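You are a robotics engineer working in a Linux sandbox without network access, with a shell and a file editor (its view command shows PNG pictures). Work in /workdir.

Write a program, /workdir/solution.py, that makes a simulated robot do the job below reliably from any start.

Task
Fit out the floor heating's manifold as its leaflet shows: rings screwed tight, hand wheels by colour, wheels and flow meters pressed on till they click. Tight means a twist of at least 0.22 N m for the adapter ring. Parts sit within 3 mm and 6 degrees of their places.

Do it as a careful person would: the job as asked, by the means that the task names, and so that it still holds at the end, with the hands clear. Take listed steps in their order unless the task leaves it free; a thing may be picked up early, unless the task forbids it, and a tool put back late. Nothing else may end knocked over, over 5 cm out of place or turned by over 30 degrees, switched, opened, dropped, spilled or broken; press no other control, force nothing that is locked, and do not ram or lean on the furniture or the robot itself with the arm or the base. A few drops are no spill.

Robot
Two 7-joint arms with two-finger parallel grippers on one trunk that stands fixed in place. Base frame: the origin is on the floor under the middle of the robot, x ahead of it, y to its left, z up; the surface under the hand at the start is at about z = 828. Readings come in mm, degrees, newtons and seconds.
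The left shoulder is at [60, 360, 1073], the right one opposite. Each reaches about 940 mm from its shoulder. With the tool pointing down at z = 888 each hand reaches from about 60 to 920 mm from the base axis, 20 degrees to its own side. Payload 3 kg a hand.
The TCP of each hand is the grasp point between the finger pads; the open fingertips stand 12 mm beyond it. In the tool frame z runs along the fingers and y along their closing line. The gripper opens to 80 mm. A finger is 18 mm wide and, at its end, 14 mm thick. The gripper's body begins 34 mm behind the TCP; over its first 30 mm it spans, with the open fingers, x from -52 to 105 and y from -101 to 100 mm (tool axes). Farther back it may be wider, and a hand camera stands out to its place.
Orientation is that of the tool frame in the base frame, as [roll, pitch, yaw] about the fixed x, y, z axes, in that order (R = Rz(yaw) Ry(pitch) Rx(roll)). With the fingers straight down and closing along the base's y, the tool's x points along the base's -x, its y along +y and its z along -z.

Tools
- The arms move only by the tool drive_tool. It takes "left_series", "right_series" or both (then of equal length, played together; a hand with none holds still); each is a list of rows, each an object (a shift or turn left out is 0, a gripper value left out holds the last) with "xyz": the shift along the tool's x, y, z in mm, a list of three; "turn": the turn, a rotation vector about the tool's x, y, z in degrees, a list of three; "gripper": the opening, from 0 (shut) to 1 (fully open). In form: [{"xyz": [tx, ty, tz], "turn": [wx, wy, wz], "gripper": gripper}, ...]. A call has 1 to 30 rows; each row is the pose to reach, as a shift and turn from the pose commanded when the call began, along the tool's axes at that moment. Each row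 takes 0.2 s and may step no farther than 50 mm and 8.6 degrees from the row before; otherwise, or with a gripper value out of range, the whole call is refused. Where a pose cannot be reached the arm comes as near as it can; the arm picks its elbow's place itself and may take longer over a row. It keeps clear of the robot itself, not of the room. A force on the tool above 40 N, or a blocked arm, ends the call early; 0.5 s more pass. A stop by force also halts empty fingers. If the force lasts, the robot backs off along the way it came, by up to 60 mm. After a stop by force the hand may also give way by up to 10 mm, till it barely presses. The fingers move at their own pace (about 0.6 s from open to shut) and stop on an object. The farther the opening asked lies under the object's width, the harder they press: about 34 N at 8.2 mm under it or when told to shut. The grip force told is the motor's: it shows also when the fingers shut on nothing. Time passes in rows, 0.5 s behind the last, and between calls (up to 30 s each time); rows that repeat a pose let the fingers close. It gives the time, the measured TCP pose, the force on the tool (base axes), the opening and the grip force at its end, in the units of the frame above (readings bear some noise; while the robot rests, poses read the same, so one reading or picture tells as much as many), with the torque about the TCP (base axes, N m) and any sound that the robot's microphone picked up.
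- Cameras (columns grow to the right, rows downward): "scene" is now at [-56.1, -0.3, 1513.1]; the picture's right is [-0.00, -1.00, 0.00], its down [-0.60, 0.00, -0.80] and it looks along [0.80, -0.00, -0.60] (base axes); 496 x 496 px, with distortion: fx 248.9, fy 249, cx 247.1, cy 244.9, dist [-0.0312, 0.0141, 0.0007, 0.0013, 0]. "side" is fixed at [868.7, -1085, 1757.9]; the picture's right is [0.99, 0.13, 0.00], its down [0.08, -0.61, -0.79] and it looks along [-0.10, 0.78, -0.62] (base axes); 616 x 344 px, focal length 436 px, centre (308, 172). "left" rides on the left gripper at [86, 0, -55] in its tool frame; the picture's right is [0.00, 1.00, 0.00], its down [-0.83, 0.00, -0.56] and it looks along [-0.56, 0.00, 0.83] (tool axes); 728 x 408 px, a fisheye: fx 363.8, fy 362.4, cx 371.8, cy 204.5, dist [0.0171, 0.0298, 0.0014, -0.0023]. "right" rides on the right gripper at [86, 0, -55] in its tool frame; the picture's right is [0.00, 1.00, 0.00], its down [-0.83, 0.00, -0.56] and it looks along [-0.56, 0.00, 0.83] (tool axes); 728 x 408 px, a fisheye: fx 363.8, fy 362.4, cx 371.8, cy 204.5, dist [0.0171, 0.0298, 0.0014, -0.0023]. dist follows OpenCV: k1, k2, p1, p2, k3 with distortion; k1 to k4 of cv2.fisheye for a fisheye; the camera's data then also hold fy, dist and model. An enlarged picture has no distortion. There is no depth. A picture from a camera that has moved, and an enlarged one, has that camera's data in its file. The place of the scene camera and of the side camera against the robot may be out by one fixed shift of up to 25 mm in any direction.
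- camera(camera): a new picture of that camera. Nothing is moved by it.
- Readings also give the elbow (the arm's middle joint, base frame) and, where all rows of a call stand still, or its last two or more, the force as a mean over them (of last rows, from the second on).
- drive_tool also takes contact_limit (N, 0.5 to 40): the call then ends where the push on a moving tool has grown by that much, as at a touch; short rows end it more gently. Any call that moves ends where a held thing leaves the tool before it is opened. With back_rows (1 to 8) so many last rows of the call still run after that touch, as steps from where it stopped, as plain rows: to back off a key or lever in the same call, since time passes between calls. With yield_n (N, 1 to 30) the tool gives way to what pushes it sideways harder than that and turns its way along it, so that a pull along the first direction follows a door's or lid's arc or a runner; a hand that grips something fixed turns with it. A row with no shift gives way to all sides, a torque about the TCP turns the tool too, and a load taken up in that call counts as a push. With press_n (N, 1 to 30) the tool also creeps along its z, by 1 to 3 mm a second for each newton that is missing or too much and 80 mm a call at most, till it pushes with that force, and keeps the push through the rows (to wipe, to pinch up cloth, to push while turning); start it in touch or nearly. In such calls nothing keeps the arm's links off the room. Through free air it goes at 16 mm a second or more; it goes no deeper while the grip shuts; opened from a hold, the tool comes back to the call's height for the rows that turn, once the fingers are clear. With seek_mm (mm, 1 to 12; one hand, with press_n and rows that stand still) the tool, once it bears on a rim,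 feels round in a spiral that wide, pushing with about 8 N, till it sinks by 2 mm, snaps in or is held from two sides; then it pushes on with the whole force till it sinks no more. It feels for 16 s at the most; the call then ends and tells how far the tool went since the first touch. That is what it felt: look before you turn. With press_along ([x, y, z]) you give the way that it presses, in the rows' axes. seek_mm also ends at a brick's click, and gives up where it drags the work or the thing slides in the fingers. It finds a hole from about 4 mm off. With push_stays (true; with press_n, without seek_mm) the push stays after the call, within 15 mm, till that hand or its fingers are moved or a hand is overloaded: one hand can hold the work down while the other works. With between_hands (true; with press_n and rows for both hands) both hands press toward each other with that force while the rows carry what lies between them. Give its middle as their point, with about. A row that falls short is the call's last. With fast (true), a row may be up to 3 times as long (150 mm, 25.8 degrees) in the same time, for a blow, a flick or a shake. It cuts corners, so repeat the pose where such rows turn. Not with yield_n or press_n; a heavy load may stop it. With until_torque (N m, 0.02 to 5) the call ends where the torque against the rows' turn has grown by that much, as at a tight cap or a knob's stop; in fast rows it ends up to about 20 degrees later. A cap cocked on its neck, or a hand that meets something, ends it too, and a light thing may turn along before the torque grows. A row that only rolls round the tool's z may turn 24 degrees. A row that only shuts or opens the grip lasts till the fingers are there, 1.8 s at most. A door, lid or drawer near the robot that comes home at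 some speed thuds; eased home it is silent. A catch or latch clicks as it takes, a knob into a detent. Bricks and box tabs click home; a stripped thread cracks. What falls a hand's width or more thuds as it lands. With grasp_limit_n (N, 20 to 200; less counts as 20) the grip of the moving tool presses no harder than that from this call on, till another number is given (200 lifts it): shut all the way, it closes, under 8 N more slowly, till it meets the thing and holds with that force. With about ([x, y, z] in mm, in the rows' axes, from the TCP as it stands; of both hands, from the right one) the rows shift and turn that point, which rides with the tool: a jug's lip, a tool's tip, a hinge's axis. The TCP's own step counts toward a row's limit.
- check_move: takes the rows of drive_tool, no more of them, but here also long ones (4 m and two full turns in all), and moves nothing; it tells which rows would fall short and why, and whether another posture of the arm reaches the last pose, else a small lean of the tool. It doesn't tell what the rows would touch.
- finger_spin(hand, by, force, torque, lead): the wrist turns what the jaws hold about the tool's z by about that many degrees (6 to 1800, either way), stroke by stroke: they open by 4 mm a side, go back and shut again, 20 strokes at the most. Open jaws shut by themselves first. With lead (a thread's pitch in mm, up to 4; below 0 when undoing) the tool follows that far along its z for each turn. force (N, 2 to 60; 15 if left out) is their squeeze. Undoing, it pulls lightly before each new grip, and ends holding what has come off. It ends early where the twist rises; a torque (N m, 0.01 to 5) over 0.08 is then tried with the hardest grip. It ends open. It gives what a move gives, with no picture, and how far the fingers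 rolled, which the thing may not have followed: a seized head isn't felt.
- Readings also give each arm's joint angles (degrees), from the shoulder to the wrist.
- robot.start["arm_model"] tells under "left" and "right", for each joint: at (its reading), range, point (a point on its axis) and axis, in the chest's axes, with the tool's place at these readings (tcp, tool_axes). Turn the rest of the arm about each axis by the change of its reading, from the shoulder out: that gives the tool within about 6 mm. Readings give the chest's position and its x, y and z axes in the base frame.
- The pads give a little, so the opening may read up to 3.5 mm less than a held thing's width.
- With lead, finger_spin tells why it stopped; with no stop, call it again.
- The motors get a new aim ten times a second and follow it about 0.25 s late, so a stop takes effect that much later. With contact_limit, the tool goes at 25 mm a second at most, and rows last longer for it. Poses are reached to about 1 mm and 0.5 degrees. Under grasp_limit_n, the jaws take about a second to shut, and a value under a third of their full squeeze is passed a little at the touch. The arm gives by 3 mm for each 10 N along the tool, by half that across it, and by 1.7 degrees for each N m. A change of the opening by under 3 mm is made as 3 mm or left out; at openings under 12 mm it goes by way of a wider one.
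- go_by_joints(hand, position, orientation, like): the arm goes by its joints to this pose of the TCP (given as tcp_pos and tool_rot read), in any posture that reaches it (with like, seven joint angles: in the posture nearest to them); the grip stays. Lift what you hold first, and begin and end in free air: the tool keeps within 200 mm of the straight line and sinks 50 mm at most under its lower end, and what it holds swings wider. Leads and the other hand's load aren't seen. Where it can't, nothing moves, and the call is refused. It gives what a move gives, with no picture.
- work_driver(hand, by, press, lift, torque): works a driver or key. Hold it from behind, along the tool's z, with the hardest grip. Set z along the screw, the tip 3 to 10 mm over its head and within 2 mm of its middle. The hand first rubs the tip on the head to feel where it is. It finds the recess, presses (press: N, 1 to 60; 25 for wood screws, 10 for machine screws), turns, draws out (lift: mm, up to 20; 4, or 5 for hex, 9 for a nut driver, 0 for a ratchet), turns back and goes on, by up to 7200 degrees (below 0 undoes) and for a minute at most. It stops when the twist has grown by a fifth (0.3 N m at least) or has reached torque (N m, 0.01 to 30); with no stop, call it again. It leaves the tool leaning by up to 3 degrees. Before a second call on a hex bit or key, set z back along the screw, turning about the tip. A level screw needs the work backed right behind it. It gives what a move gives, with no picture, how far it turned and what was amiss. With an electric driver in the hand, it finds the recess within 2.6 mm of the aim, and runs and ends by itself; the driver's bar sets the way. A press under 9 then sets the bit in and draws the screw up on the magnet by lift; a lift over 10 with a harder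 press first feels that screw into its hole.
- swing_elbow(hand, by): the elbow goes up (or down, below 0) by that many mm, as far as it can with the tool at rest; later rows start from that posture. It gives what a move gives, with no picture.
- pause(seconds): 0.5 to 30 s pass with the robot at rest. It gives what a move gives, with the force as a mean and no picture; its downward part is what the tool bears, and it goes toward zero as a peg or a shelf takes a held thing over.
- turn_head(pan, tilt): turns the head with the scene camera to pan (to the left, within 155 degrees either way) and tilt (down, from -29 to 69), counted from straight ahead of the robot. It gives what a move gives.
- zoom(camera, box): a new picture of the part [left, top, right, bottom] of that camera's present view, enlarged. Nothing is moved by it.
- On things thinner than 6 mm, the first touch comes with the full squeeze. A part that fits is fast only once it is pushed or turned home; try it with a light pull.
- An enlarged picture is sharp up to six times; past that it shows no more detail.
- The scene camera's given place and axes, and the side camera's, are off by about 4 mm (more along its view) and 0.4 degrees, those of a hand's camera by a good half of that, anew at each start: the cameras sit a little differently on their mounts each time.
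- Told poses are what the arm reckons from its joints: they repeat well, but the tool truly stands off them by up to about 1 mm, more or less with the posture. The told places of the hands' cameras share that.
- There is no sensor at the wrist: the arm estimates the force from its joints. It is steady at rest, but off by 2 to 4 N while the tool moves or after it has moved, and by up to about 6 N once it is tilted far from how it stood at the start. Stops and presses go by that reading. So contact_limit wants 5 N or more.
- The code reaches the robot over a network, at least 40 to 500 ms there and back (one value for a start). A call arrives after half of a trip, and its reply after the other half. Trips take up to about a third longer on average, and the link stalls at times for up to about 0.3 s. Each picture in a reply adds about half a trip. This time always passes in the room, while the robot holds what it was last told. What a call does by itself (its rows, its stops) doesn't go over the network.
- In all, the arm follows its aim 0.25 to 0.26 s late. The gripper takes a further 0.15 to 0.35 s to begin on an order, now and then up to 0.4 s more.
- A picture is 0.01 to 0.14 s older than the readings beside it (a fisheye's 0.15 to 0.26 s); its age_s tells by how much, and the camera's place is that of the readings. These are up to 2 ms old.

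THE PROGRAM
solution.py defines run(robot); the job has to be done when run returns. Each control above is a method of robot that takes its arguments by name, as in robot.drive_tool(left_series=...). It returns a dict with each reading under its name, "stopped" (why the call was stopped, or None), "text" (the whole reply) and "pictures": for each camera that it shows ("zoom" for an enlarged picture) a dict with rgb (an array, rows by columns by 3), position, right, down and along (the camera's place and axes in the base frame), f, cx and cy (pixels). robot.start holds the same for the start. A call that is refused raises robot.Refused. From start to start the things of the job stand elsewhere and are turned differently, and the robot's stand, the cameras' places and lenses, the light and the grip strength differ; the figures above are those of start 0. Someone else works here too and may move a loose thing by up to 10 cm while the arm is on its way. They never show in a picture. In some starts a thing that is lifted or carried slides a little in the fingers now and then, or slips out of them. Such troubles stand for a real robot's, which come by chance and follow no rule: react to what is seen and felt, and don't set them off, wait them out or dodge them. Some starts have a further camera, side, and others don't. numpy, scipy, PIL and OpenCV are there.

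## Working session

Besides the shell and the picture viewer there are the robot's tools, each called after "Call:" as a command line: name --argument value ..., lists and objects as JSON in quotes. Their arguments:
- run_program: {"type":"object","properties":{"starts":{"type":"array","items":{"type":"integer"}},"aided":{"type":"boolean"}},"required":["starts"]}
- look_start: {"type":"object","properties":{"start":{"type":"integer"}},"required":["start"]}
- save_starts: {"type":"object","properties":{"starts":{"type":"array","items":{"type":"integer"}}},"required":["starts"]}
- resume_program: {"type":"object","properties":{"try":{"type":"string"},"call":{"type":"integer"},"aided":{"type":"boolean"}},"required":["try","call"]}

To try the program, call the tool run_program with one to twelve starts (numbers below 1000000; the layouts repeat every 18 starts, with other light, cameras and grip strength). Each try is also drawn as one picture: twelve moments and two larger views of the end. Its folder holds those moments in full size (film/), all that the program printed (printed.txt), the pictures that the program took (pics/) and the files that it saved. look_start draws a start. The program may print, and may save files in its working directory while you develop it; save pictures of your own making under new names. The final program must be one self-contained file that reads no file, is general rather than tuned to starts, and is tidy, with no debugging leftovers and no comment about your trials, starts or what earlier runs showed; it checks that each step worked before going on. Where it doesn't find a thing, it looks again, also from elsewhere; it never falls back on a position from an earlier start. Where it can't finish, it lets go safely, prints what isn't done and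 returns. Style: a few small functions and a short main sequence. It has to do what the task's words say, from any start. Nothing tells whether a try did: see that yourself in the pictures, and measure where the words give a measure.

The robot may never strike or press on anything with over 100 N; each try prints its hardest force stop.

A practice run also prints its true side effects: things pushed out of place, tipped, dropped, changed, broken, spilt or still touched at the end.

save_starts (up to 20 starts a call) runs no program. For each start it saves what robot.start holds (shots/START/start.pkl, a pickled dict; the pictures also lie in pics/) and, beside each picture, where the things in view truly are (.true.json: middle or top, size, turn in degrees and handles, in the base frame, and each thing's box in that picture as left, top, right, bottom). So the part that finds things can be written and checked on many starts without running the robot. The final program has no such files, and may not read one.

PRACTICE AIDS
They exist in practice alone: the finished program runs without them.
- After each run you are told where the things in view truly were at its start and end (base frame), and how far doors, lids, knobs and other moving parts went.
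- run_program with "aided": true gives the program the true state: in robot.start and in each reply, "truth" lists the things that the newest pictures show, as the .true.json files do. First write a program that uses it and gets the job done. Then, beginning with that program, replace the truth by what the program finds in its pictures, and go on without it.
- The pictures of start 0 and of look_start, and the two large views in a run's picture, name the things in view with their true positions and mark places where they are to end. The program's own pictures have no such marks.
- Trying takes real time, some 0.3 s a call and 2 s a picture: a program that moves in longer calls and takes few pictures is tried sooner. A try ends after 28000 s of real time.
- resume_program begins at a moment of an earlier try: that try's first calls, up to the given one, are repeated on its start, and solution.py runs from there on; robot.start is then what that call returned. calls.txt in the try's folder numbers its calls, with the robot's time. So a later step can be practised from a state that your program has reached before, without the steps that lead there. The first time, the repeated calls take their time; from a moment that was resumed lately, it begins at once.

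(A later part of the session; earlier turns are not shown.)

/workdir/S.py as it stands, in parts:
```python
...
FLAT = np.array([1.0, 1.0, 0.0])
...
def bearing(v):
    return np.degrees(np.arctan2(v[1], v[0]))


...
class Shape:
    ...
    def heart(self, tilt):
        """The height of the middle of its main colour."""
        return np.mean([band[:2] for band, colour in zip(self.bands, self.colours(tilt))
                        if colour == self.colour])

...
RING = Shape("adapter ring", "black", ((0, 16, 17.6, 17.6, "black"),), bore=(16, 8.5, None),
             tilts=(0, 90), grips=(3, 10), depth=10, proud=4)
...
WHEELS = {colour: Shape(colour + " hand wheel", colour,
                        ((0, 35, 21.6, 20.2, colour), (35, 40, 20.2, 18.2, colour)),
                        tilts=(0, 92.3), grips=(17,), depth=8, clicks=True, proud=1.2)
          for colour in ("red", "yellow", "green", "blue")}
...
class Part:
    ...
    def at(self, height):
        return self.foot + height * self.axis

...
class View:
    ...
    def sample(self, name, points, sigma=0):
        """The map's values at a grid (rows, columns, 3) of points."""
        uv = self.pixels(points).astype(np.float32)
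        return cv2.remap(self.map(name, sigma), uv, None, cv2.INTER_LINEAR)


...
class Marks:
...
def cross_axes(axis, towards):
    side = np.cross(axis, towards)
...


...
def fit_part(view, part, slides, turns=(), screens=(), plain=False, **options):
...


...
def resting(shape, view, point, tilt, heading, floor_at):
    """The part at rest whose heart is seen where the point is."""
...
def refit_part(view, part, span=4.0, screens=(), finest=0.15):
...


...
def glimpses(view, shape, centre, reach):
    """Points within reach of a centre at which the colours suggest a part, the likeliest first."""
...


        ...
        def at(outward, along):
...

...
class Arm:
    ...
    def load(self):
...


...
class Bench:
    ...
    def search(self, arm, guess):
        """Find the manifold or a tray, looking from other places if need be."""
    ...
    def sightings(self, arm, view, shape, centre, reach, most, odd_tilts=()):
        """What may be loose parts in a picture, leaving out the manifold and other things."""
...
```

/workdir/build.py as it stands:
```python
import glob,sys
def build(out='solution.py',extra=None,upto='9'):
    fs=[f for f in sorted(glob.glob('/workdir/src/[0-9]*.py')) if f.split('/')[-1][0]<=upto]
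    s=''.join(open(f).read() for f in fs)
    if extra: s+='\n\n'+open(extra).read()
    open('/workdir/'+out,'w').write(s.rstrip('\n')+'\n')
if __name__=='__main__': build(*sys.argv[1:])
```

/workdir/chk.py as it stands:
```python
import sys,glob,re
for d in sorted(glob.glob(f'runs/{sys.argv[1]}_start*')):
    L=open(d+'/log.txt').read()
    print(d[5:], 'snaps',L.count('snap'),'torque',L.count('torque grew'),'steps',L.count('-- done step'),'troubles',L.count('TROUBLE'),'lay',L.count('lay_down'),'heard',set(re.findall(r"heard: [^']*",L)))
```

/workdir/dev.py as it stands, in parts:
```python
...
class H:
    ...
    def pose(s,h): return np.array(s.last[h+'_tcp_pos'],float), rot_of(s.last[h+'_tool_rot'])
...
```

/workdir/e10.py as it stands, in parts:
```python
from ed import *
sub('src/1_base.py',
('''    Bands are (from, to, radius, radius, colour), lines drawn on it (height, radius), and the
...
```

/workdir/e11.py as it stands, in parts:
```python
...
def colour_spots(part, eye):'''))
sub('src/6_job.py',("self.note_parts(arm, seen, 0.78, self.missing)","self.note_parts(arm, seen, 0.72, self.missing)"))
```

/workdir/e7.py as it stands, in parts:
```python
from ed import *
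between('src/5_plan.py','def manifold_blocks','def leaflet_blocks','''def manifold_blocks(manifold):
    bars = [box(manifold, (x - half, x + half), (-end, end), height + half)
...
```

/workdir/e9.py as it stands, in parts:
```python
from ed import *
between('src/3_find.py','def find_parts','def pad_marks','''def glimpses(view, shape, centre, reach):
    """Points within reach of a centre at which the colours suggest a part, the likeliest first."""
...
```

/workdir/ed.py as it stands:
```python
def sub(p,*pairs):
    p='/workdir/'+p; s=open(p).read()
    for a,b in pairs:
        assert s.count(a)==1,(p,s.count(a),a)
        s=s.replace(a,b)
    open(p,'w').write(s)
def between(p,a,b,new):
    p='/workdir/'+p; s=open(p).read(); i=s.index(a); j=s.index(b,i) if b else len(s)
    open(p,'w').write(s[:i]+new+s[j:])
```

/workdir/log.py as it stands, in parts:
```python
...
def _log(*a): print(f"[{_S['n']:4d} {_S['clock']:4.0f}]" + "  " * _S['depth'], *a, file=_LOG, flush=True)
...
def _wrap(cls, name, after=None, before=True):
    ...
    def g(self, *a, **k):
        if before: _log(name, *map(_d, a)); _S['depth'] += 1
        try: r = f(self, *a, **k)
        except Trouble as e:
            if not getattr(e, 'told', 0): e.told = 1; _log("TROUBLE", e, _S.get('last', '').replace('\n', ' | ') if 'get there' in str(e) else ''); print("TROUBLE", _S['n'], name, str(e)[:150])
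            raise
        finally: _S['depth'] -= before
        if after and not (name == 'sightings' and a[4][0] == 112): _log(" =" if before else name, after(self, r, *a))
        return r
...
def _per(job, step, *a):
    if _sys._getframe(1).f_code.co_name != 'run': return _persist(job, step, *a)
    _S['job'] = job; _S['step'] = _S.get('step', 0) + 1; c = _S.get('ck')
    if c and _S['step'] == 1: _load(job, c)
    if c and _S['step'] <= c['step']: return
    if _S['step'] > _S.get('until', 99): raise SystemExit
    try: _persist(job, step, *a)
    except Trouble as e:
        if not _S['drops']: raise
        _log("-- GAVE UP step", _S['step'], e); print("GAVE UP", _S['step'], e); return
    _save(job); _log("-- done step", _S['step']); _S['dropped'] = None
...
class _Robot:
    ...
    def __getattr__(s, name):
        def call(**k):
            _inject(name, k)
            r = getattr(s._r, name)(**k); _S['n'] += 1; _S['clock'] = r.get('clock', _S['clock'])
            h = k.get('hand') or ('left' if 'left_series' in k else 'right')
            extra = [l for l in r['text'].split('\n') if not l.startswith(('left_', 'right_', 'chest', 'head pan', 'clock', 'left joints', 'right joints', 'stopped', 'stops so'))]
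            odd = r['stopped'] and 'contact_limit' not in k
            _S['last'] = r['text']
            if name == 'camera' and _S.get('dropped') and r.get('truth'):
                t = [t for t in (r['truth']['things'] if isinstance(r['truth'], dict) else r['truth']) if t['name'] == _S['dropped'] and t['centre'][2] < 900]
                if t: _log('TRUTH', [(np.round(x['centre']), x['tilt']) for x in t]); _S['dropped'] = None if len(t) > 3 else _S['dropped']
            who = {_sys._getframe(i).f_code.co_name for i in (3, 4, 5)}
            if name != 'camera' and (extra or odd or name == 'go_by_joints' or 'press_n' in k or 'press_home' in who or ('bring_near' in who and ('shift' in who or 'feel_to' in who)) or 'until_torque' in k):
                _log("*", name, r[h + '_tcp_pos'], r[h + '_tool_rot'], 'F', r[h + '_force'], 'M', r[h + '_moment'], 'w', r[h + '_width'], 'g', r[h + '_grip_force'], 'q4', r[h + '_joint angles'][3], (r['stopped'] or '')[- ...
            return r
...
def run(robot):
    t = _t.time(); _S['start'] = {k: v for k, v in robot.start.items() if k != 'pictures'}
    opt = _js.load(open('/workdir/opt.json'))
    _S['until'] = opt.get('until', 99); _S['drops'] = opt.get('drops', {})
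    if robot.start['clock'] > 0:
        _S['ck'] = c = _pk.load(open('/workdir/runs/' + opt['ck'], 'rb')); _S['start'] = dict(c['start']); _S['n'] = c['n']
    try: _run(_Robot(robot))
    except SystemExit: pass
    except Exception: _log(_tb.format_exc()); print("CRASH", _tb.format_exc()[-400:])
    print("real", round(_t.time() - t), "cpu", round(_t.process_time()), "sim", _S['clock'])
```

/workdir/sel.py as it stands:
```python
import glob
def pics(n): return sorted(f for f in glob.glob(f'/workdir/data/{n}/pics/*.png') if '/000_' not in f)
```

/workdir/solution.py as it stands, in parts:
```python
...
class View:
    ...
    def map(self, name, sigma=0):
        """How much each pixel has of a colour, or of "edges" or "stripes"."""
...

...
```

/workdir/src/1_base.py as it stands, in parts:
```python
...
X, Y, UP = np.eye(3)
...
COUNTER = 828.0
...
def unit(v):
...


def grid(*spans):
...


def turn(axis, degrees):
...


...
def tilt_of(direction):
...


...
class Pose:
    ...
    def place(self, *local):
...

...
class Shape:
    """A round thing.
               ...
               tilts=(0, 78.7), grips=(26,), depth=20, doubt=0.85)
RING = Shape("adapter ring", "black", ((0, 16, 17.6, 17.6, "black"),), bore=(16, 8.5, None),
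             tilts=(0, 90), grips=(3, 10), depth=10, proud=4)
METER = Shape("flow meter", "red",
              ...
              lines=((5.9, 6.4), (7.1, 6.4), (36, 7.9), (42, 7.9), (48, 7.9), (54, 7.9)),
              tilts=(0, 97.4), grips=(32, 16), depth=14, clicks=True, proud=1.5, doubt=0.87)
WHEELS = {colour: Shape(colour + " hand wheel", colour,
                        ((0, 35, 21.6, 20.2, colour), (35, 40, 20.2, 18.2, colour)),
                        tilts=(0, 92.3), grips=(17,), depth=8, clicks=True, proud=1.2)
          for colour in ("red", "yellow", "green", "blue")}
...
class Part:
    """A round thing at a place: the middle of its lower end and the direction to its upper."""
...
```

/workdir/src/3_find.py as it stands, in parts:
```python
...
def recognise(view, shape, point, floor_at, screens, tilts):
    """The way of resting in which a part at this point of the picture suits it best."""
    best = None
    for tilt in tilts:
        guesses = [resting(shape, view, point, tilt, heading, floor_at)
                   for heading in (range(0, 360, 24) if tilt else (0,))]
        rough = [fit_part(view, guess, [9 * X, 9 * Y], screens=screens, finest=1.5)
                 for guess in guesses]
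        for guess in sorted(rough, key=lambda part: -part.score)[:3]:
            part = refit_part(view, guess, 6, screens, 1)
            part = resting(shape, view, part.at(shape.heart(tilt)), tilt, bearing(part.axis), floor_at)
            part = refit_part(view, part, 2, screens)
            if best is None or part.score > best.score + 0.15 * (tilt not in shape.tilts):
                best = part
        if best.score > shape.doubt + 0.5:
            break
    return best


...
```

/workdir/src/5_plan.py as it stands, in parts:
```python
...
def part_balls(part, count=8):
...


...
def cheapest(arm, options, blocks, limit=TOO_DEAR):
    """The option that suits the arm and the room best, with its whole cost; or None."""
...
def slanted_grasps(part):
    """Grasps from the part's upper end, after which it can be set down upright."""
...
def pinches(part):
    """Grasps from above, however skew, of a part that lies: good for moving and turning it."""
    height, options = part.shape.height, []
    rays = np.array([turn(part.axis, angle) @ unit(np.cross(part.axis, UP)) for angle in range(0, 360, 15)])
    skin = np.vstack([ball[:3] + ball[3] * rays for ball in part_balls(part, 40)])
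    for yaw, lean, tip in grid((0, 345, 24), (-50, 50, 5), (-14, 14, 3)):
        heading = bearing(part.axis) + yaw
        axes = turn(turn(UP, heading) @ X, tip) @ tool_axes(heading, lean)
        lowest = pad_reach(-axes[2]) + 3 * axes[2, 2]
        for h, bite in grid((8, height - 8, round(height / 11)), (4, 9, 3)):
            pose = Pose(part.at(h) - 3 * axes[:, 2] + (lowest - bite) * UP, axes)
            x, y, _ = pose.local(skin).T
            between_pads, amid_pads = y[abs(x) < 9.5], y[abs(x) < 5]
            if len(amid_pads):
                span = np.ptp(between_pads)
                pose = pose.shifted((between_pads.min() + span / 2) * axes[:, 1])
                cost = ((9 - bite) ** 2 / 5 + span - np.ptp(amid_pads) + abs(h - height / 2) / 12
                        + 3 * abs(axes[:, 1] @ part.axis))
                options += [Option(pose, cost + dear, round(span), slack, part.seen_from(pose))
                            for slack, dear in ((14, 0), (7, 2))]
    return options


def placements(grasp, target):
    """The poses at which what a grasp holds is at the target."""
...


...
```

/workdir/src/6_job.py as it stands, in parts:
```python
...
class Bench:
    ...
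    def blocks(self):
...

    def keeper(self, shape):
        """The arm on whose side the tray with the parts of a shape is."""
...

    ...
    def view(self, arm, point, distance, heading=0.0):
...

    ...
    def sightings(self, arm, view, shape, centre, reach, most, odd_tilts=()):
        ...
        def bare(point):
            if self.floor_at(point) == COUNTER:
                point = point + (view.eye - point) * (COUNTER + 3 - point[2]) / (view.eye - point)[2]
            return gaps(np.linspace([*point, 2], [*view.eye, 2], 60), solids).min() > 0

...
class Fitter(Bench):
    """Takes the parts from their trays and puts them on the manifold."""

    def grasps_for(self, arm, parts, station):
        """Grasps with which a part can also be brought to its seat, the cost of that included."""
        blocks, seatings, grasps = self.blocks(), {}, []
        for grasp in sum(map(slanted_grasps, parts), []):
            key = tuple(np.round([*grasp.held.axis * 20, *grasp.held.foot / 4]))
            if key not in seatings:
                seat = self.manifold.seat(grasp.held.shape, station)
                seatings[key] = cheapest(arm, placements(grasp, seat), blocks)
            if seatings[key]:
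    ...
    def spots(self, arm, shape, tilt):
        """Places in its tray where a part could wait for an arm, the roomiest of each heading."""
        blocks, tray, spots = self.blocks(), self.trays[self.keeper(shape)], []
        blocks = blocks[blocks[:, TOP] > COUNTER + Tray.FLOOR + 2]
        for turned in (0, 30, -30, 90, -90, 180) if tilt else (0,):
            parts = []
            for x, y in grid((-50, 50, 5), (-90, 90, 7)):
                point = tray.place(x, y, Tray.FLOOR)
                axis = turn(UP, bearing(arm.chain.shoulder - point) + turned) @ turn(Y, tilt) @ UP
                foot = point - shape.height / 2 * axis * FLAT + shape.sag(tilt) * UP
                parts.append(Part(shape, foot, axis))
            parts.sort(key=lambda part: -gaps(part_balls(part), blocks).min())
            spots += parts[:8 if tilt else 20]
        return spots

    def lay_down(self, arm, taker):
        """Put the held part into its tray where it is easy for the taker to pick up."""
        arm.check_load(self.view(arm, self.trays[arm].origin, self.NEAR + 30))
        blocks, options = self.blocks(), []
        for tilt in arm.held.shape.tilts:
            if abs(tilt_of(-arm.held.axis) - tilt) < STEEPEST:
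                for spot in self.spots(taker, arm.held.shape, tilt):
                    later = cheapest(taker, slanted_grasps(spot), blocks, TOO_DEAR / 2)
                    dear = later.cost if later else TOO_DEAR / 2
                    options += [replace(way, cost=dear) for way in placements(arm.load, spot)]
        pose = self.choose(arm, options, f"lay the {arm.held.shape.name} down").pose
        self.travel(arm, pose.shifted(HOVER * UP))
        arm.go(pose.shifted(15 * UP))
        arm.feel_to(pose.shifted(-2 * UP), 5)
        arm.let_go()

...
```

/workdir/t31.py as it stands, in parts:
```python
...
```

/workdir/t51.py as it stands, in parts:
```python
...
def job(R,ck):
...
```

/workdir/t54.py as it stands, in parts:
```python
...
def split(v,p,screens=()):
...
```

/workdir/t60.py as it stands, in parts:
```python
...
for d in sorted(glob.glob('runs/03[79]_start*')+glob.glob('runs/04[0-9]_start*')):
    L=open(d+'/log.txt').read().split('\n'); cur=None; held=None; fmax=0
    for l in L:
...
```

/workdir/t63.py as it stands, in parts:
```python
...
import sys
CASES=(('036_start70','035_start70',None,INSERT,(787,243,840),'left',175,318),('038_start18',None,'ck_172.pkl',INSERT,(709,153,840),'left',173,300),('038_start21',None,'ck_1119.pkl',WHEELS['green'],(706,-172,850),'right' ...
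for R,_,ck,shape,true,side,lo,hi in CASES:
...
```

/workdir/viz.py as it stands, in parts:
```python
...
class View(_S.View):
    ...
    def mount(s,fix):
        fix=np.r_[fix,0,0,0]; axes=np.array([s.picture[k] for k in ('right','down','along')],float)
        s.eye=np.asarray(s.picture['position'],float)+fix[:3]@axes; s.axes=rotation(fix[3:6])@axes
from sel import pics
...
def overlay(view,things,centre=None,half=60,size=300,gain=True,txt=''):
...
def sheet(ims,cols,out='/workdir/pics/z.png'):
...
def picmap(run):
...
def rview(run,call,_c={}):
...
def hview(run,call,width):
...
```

```bash
cd /workdir && cat > t64.py <<'E'
from viz import *
R='038_start18'
for shape,calls,c,rs in ((RING,(597,599,601,644,646,648,697,699,701),(652,345,832),(12.5,13,13.5,14,14.5,15)),(WHEELS['red'],(1533,1535,1563,1565),(697,-192,828),(17,17.5,18,18.5,19,19.5,20))):
    for k in calls:
        v=rview(R,k); c=np.array(c,float)
        g=glimpses(v,shape,c,(25,25))[0]; out=[]
        def best(sh,t):
            p=resting(sh,v,g,t,0,lambda _:c[2]); return refit_part(v,fit_part(v,p,[9*X,9*Y],finest=1.5),4).score
        print(k,f'up {best(shape,0):.2f} | inv plain {best(shape,180):.2f} |',' '.join(f'{r}:{best(replace(shape,lines=((0,r),)),180):.2f}' for r in rs))
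E
python3 t64.py
```

```text
597 up 1.42 | inv plain 1.65 | 12.5:1.56 13:1.60 13.5:1.60 14:1.58 14.5:1.52 15:1.47
599 up 1.53 | inv plain 1.74 | 12.5:1.65 13:1.67 13.5:1.68 14:1.67 14.5:1.66 15:1.62
601 up 1.71 | inv plain 1.97 | 12.5:1.74 13:1.80 13.5:1.87 14:1.93 14.5:1.88 15:1.81
644 up 1.45 | inv plain 1.64 | 12.5:1.56 13:1.60 13.5:1.62 14:1.59 14.5:1.51 15:1.46
646 up 1.38 | inv plain 1.65 | 12.5:1.52 13:1.60 13.5:1.66 14:1.64 14.5:1.56 15:1.50
648 up 1.44 | inv plain 1.69 | 12.5:1.54 13:1.59 13.5:1.62 14:1.57 14.5:1.53 15:1.52
697 up 1.48 | inv plain 1.66 | 12.5:1.59 13:1.63 13.5:1.63 14:1.60 14.5:1.53 15:1.47
699 up 1.47 | inv plain 1.72 | 12.5:1.61 13:1.66 13.5:1.70 14:1.68 14.5:1.62 15:1.57
701 up 1.44 | inv plain 1.70 | 12.5:1.57 13:1.60 13.5:1.66 14:1.65 14.5:1.57 15:1.52
1533 up 1.55 | inv plain 1.75 | 17:1.77 17.5:1.82 18:1.84 18.5:1.83 19:1.78 19.5:1.72 20:1.72
1535 up 1.36 | inv plain 0.89 | 17:0.81 17.5:0.79 18:0.77 18.5:0.74 19:0.74 19.5:0.74 20:0.79
1563 up 1.56 | inv plain 1.75 | 17:1.78 17.5:1.82 18:1.84 18.5:1.83 19:1.77 19.5:1.71 20:1.72
1565 up 0.39 | inv plain 0.37 | 17:0.31 17.5:0.31 18:0.31 18.5:0.32 19:0.32 19.5:0.33 20:0.34
```

```bash
cd /workdir && cat > t65.py <<'E'
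from viz import *
import re,random
random.seed(1)
SH={'ada':replace(RING,lines=((0,13.7),)),**{c[:3]:replace(w,lines=((0,18.2),)) for c,w in WHEELS.items()}}
D={'ring':[], 'wheel':[]}
for d in sorted(glob.glob('runs/039_*')+glob.glob('runs/04[01]_*')):
    R=d[5:]; m=picmap(R); L=[l for l in open(d+'/log.txt') if 'survey ' in l and re.search(r'(ada|red|yel|gre|blu)\[',l)]
    for l in random.sample(L,4):
        n=int(l[1:5]); ks=[k for k in sorted(m) if k<=n][-6:]
        k=[k for k in ks if json.load(open(m[k][:-4]+'.json'))['position'][2]>1050][-1]; v=rview(R,k)
        for name,x,y,t in re.findall(r'(ada|red|yel|gre|blu)\[ *(-?\d+)\. +(-?\d+)\.\]t(\d+)',l):
            if t!='0': continue
            sh=SH[name]; g=np.array([float(x),float(y),832+sh.heart(0)])
            def best(t):
                p=resting(sh,v,g,t,0,lambda _:832); return refit_part(v,fit_part(v,p,[9*X,9*Y],finest=1.5),4).score
            a,b=best(0),best(180); D['ring' if name=='ada' else 'wheel'].append((a-b,a,b,R,k,name))
for k,v in D.items():
    v.sort(); print(k,len(v),'up min',min(x[1] for x in v).round(2),'diff pct',np.percentile([x[0] for x in v],[0,1,5,50,100]))
    for x in v[:4]: print('  ',np.round(x[:3],2),x[3:])
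E
time python3 t65.py
```

```text
ring 217 up min 1.5 diff pct [0.29 0.3  0.37 0.5  0.63]
   [0.29 1.83 1.54] ('039_start90', 59, 'ada')
   [0.29 1.84 1.55] ('040_start96', 144, 'ada')
   [0.3  1.78 1.48] ('041_start180017', 156, 'ada')
   [0.31 1.74 1.43] ('041_start180017', 237, 'ada')
wheel 111 up min 1.74 diff pct [0.05 0.05 0.1  0.21 0.58]
   [0.05 1.74 1.69] ('040_start106', 450, 'blu')
   [0.05 1.75 1.7 ] ('040_start106', 450, 'yel')
   [0.06 1.79 1.73] ('041_start54002', 495, 'yel')
   [0.09 1.84 1.75] ('041_start36013', 525, 'blu')
real	0m9.828s
user	0m9.293s
sys	0m0.224s
```

```bash
cd /workdir && cat > e1.py <<'E'
from ed import *
sub('src/1_base.py',
('''RING = Shape("adapter ring", "black", ((0, 16, 17.6, 17.6, "black"),), bore=(16, 8.5, None),
             tilts=(0, 90), grips=(3, 10), depth=10, proud=4)''',
'''RING = Shape("adapter ring", "black", ((0, 16, 17.6, 17.6, "black"),), lines=((0, 13.7),),
             bore=(16, 8.5, None), tilts=(0, 180, 90), grips=(3, 10), depth=10, proud=4)'''),
('grips=(32, 16)','grips=(32, 18)'),
('''                        ((0, 35, 21.6, 20.2, colour), (35, 40, 20.2, 18.2, colour)),
                        tilts=(0, 92.3),''','''                        ((0, 35, 21.6, 20.2, colour), (35, 40, 20.2, 18.2, colour)), ((0, 18.2),),
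                        tilts=(0, 180, 92.3),'''))
sub('src/3_find.py',
('''    for tilt in tilts:
        guesses = [resting(shape, view, point, tilt, heading, floor_at)
                   for heading in (range(0, 360, 24) if tilt else (0,))]''',
'''    for tilt in tilts:
        lying = 0 < tilt < 180
        if lying and best and best.score > shape.doubt + 0.5:
            break
        guesses = [resting(shape, view, point, tilt, heading, floor_at)
                   for heading in (range(0, 360, 24) if lying else (0,))]'''),
('''        if best.score > shape.doubt + 0.5:
            break
    return best''','''    return best'''))
sub('src/5_plan.py',
('''    """Grasps from above, however skew, of a part that lies: good for moving and turning it."""
    height, options = part.shape.height, []
    rays = np.array([turn(part.axis, angle) @ unit(np.cross(part.axis, UP)) for angle in range(0, 360, 15)])
    skin = np.vstack([ball[:3] + ball[3] * rays for ball in part_balls(part, 40)])
    for yaw, lean, tip in grid((0, 345, 24), (-50, 50, 5), (-14, 14, 3)):''',
'''    """Grasps from above, however skew, with which a fallen part can be moved and turned.

    One that stands on its head is taken aslant, so that it can be laid on its side.
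    """
    height, side, options = part.shape.height, cross_axes(part.axis, UP)[0], []
    rays = np.array([turn(part.axis, angle) @ side for angle in range(0, 360, 15)])
    skin = np.vstack([ball[:3] + ball[3] * rays for ball in part_balls(part, 40)])
    leans = (-57, -51, 2) if part.tilt > 150 else (-50, 50, 5)
    for yaw, lean, tip in grid((0, 345, 24), leans, (-14, 14, 3)):'''))
sub('src/6_job.py',
('''                point = point + (view.eye - point) * (COUNTER + 3 - point[2]) / (view.eye - point)[2]''',
'''                ray = view.eye - point
                point = point + ray * (COUNTER + shape.radius / 2 - point[2]) / ray[2]'''),
('for turned in (0, 30, -30, 90, -90, 180) if tilt else (0,):','for turned in (0, 30, -30, 90, -90, 180) if 0 < tilt < 180 else (0,):'))
E
python3 e1.py && cat > t66.py <<'E'
from t51 import *
import time
for R,ck,shapes in (('039_start90','ck_140.pkl',(RING,)),('039_start90','ck_415.pkl',(WHEELS['red'],)),('040_start98',None,(RING,WHEELS['red'])),('041_start18007',None,(RING,WHEELS['red']))):
    cks=sorted(glob.glob(f'runs/{R}/ck_*.pkl'),key=lambda f:int(f.split('_')[-1][:-4]))
    for shape in shapes:
      j=job(R,ck or cks[5 if shape is RING else 13].split('/')[-1]); arm=j.keeper(shape); T=j.trays[arm]
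      for xy in ((-20,0),(10,60),(-60,-60)):
        t0=time.time(); axis=turn(Y,180)@UP
        part=Part(shape,T.place(*xy,4+shape.height),axis); j.loose[arm]=[part]
        g=cheapest(arm,pinches(part),j.blocks())
        s=f'{R} {shape.name} {xy} '
        if not g: print(s,'no pinch'); continue
        s+=f'pinch {g.cost:.1f} lean{g.pose.lean:.0f} z{g.pose.origin[2]:.0f} inhand{tilt_of(-g.held.axis):.0f} h{-g.held.foot@g.held.axis:.0f}'; j.loose[arm]=[]
        for tilt in (shape.tilts[2],100,105,110):
            opts=[];blocks=j.blocks()
            for spot in j.spots(arm,shape,tilt):
                later=cheapest(arm,slanted_grasps(spot),blocks,25); opts+=[replace(w,cost=later.cost if later else 25,span=g.span) for w in placements(g,spot)]
            o=cheapest(arm,opts,blocks); s+=f' | {tilt}: '+(f'{o.cost:.0f} lean{o.pose.lean:.0f}' if o else '-')
        print(s,f'{time.time()-t0:.0f}s')
      lying=j.spots(arm,shape,shape.tilts[2])[:1]; j.loose[arm]=lying
      for st in range(4):
        g=cheapest(arm,j.grasps_for(arm,lying,st),j.blocks()); print('   lying->seat',st,g and round(g.cost,1),end='')
      print()
E
python3 t66.py
```

```text
039_start90 adapter ring (-20, 0) pinch 5.8 lean51 z848 inhand129 h-0 | 90: - | 100: 5 lean30 | 105: 26 lean24 | 110: 25 lean19 4s
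039_start90 adapter ring (10, 60) pinch 6.3 lean51 z848 inhand129 h-0 | 90: - | 100: 5 lean30 | 105: 26 lean24 | 110: 25 lean19 4s
039_start90 adapter ring (-60, -60) pinch 5.7 lean51 z848 inhand129 h-0 | 90: - | 100: 5 lean30 | 105: 26 lean24 | 110: 25 lean19 5s
   lying->seat 0 10.5   lying->seat 1 10.5   lying->seat 2 10.5   lying->seat 3 10.4
039_start90 red hand wheel (-20, 0) pinch 3.9 lean51 z854 inhand129 h18 | 92.3: 4 lean38 | 100: 4 lean29 | 105: 26 lean24 | 110: 25 lean19 4s
039_start90 red hand wheel (10, 60) pinch 4.0 lean51 z862 inhand129 h10 | 92.3: 4 lean38 | 100: 4 lean29 | 105: 26 lean24 | 110: 25 lean19 4s
039_start90 red hand wheel (-60, -60) pinch 3.9 lean51 z862 inhand129 h10 | 92.3: 4 lean38 | 100: 4 lean29 | 105: 26 lean24 | 110: 25 lean19 4s
   lying->seat 0 27.3   lying->seat 1 27.3   lying->seat 2 27.4   lying->seat 3 27.3
040_start98 adapter ring (-20, 0) pinch 5.9 lean51 z848 inhand129 h-0 | 90: - | 100: 5 lean29 | 105: 26 lean24 | 110: 25 lean19 5s
040_start98 adapter ring (10, 60) pinch 7.8 lean51 z848 inhand129 h-0 | 90: - | 100: 5 lean29 | 105: 26 lean24 | 110: 25 lean19 5s
040_start98 adapter ring (-60, -60) pinch 6.1 lean51 z848 inhand129 h-0 | 90: - | 100: 5 lean29 | 105: 26 lean24 | 110: 25 lean19 5s
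   lying->seat 0 7.1   lying->seat 1 7.2   lying->seat 2 7.2   lying->seat 3 7.1
040_start98 red hand wheel (-20, 0) pinch 4.0 lean51 z862 inhand129 h10 | 92.3: 7 lean37 | 100: 5 lean29 | 105: 26 lean24 | 110: 25 lean19 5s
040_start98 red hand wheel (10, 60) pinch 4.2 lean51 z862 inhand129 h10 | 92.3: 7 lean37 | 100: 5 lean29 | 105: 26 lean24 | 110: 25 lean19 5s
040_start98 red hand wheel (-60, -60) pinch 4.0 lean51 z862 inhand129 h10 | 92.3: 7 lean37 | 100: 5 lean29 | 105: 26 lean24 | 110: 25 lean19 5s
   lying->seat 0 10.5   lying->seat 1 10.4   lying->seat 2 10.3   lying->seat 3 10.2
041_start18007 adapter ring (-20, 0) pinch 5.8 lean51 z848 inhand129 h-0 | 90: - | 100: 5 lean29 | 105: 26 lean24 | 110: 25 lean19 4s
041_start18007 adapter ring (10, 60) pinch 5.9 lean51 z848 inhand129 h-0 | 90: - | 100: 5 lean29 | 105: 26 lean24 | 110: 25 lean19 4s
041_start18007 adapter ring (-60, -60) pinch 5.8 lean51 z848 inhand129 h-0 | 90: - | 100: 5 lean29 | 105: 26 lean24 | 110: 25 lean19 4s
   lying->seat 0 12.5   lying->seat 1 12.5   lying->seat 2 12.6   lying->seat 3 12.7
041_start18007 red hand wheel (-20, 0) pinch 3.9 lean51 z862 inhand129 h10 | 92.3: 8 lean37 | 100: 4 lean30 | 105: 26 lean24 | 110: 25 lean19 4s
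041_start18007 red hand wheel (10, 60) pinch 3.9 lean51 z862 inhand129 h10 | 92.3: 8 lean37 | 100: 4 lean30 | 105: 26 lean24 | 110: 25 lean19 4s
041_start18007 red hand wheel (-60, -60) pinch 3.9 lean51 z862 inhand129 h10 | 92.3: 8 lean37 | 100: 4 lean30 | 105: 26 lean24 | 110: 25 lean19 4s
   lying->seat 0 10.9   lying->seat 1 10.3   lying->seat 2 10.0   lying->seat 3 9.9
```

```bash
cd /workdir && cat > e2.py <<'E'
from ed import *
sub('src/6_job.py',
('for turned in (0, 30, -30, 90, -90, 180) if 0 < tilt < 180 else (0,):','for turned in (0, 30, -30, 90, -90, 180) if tilt else (0,):'),
('''        for tilt in arm.held.shape.tilts:
            if abs(''','''        for tilt in np.minimum(arm.held.shape.tilts, self.TOPPLING):
            if abs('''),
('''    """Takes the parts from their trays and puts them on the manifold."""
''','''    """Takes the parts from their trays and puts them on the manifold."""
    TOPPLING = 100.0  # let go at this tilt, a part that stood on its head settles on its side
'''))
sub('log.py',
('''print("TROUBLE", _S['n'], name, str(e)[:150])''','''_S['drops'] or print("TROUBLE", _S['n'], name, str(e)[:70])'''),
('''    if _S['step'] > _S.get('until', 99): raise SystemExit
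''','''    if _S['step'] > _S.get('until', 99): raise SystemExit
    if _S['drops'] and 11 <= _S['step'] <= 18 and (RING, a[-1]) not in job.manifold.fitted: return _log('-- skipped', _S['step'])
'''),
('''    if robot.start['clock'] > 0:''','''    if _S['drops'] == 'random':
        g = np.random.default_rng(int(abs(sum(robot.start['left_tcp_pos'])) * 10) + opt.get('seed', 0))
        _S['drops'] = {str(k): [1, g.uniform(0, 0.9)] for k in opt['steps']}; _log(_S['drops'])
    if robot.start['clock'] > 0:'''),
('''                if t: _log('TRUTH', [(np.round(x['centre']), x['tilt']) for x in t]); _S['dropped'] = None if len(t) > 3 else _S['dropped']''',
'''                t = [(*map(round, x['centre']), x['tilt']) for x in t]
                if t and t != _S.get('told'): _log('TRUTH', t); _S['told'] = t'''))
E
python3 e2.py && echo '{"drops":"random","steps":[4,6,7,8,9,10,15,16,17,18],"until":18}' > opt.json && python3 build.py solution.py log.py && python3 -c "import solution" ; rm -f log.txt; python3 t63.py 2>&1 | tail -19 | awk '{print $1,$(NF-5),$(NF-4),$(NF-3),$(NF-2),$(NF-1),$NF}' | column -c 160
```

```text
bash: column: command not found
```

```bash
cd /workdir && cat > t67.py <<'E'
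from t51 import *
R='038_start21'; j=job(R,'ck_1119.pkl'); arm=j.right; true=np.array((706,-172,850.)); sh=WHEELS['green']; out=[]
for k in sorted(picmap(R)):
    if not 1133<=k<=1240: continue
    v,h=hview(R,k,80)
    if v.eye[2]>1030 or np.linalg.norm((v.eye-true)[:2])>150: continue
    S=j.sightings(arm,v,sh,true+[3,2,0],(20,20),2,j.PROPPED)
    out.append(f'{k}:'+' '.join(f't{p.tilt:.0f}b{bearing(p.axis):.0f}s{p.score:.2f}' for p in S))
print(' | '.join(out))
E
python3 t67.py
```

```text
1135:t92b85s1.65 | 1139:t92b87s1.38 | 1143:t92b88s1.39 | 1149:t92b88s1.39 | 1153:t92b86s1.50 | 1158: | 1164:t92b87s1.46 | 1170:t92b87s1.41 | 1176: | 1182:t92b87s1.43 | 1188:t92b87s1.37 | 1194: | 1204:t92b87s1.42 | 1208:t92b87s1.44 | 1213: | 1217: | 1225: | 1229: | 1234:t92b78s1.21
```

```bash
cd /workdir && cat > t68.py <<'E'
from t51 import *
R='038_start21'; j=job(R,'ck_1119.pkl'); arm=j.right; true=np.array((706,-172,850.)); sh=WHEELS['green']; ims=[]
for k in (1135,1143,1170):
    v,h=hview(R,k,80); g=glimpses(v,sh,true*FLAT+828*UP,(20,20))[0]
    rough=[fit_part(v,resting(sh,v,g,92.3,hd,j.floor_at),[9*X,9*Y],finest=1.5) for hd in range(0,360,24)]
    fine=[]
    for p in rough:
        p=refit_part(v,p,6,(),1); p=resting(sh,v,p.at(sh.heart(92.3)),92.3,bearing(p.axis),j.floor_at); fine.append(refit_part(v,p,2))
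    print(k,g.round(),' '.join(f'{bearing(a.axis):.0f}:{a.score:.2f}>{b.score:.2f}' for a,b in zip(rough,fine)))
    ims+=[overlay(v,[p],true,45,260,txt=f'{bearing(p.axis):.0f} {p.score:.2f}') for p in (fine[4],fine[7])]
sheet(ims,6)
E
python3 t68.py
```

```text
1135 [ 710. -172.  856.] 0:1.03>1.16 24:0.93>1.07 48:0.94>0.98 72:1.07>1.65 96:1.09>1.41 120:0.87>1.10 144:0.78>1.25 168:0.92>1.54 -168:0.88>1.53 -144:0.86>1.00 -120:0.88>1.27 -96:1.26>1.37 -72:1.00>1.25 -48:0.84>0.92 -24:0.90>1.16
1143 [ 714. -172.  856.] 0:1.05>1.20 24:0.95>1.12 48:0.95>1.01 72:1.09>1.39 96:1.09>1.36 120:0.90>1.15 144:0.77>1.26 168:0.80>1.53 -168:0.81>1.53 -144:0.83>1.01 -120:0.94>1.00 -96:1.17>1.31 -72:0.99>1.21 -48:0.86>0.96 -24:0.91>1.18
1170 [ 714. -172.  856.] 0:1.07>1.17 24:0.94>1.12 48:0.94>0.98 72:1.10>1.41 96:1.12>1.26 120:0.87>1.13 144:0.75>1.26 168:0.81>1.56 -168:0.81>1.57 -144:0.83>0.92 -120:0.92>1.06 -96:1.19>1.32 -72:0.99>1.33 -48:0.86>0.88 -24:0.93>1.17
```

View /workdir/pics/z.png

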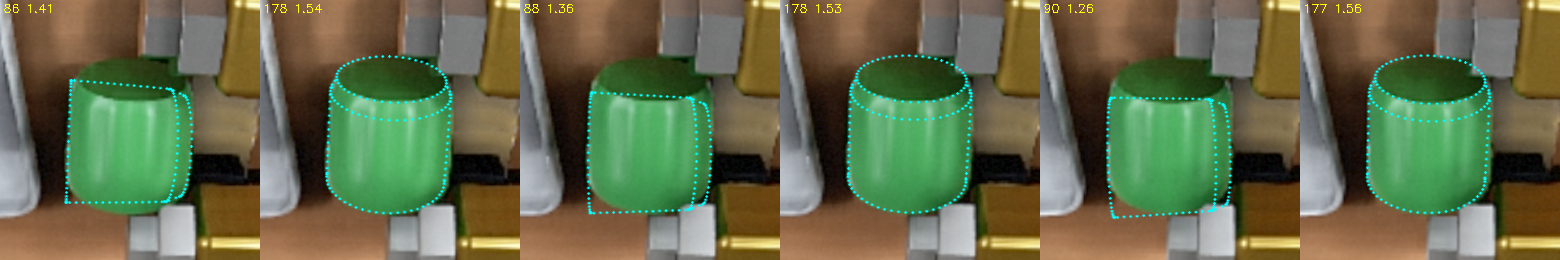

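```bash
cd /workdir && cat > e3.py <<'E'
from ed import *
sub('src/3_find.py',
('''    best = None
    for tilt in tilts:''','''    best, slender = None, shape.height > 3 * shape.radius
    for tilt in tilts:'''),
('''key=lambda part: -part.score)[:3]:''','''key=lambda part: -part.score)[:3 if slender else None]:'''))
E
python3 e3.py && time python3 t67.py && python3 build.py solution.py log.py && cat opt.json
```

```text
1135:t92b85s1.65 | 1139:t92b178s1.56 | 1143:t92b178s1.53 | 1149:t92b178s1.53 | 1153:t92b178s1.55 | 1158: | 1164:t92b178s1.51 | 1170:t92b180s1.58 | 1176: | 1182:t92b178s1.53 | 1188:t92b178s1.53 | 1194: | 1204:t92b178s1.53 | 1208:t92b178s1.50 | 1213: | 1217: | 1225: | 1229: | 1234:t92b178s1.57
{"drops":"random","steps":[4,6,7,8,9,10,15,16,17,18],"until":18}
real	0m22.102s
user	0m22.192s
sys	0m0.116s
```

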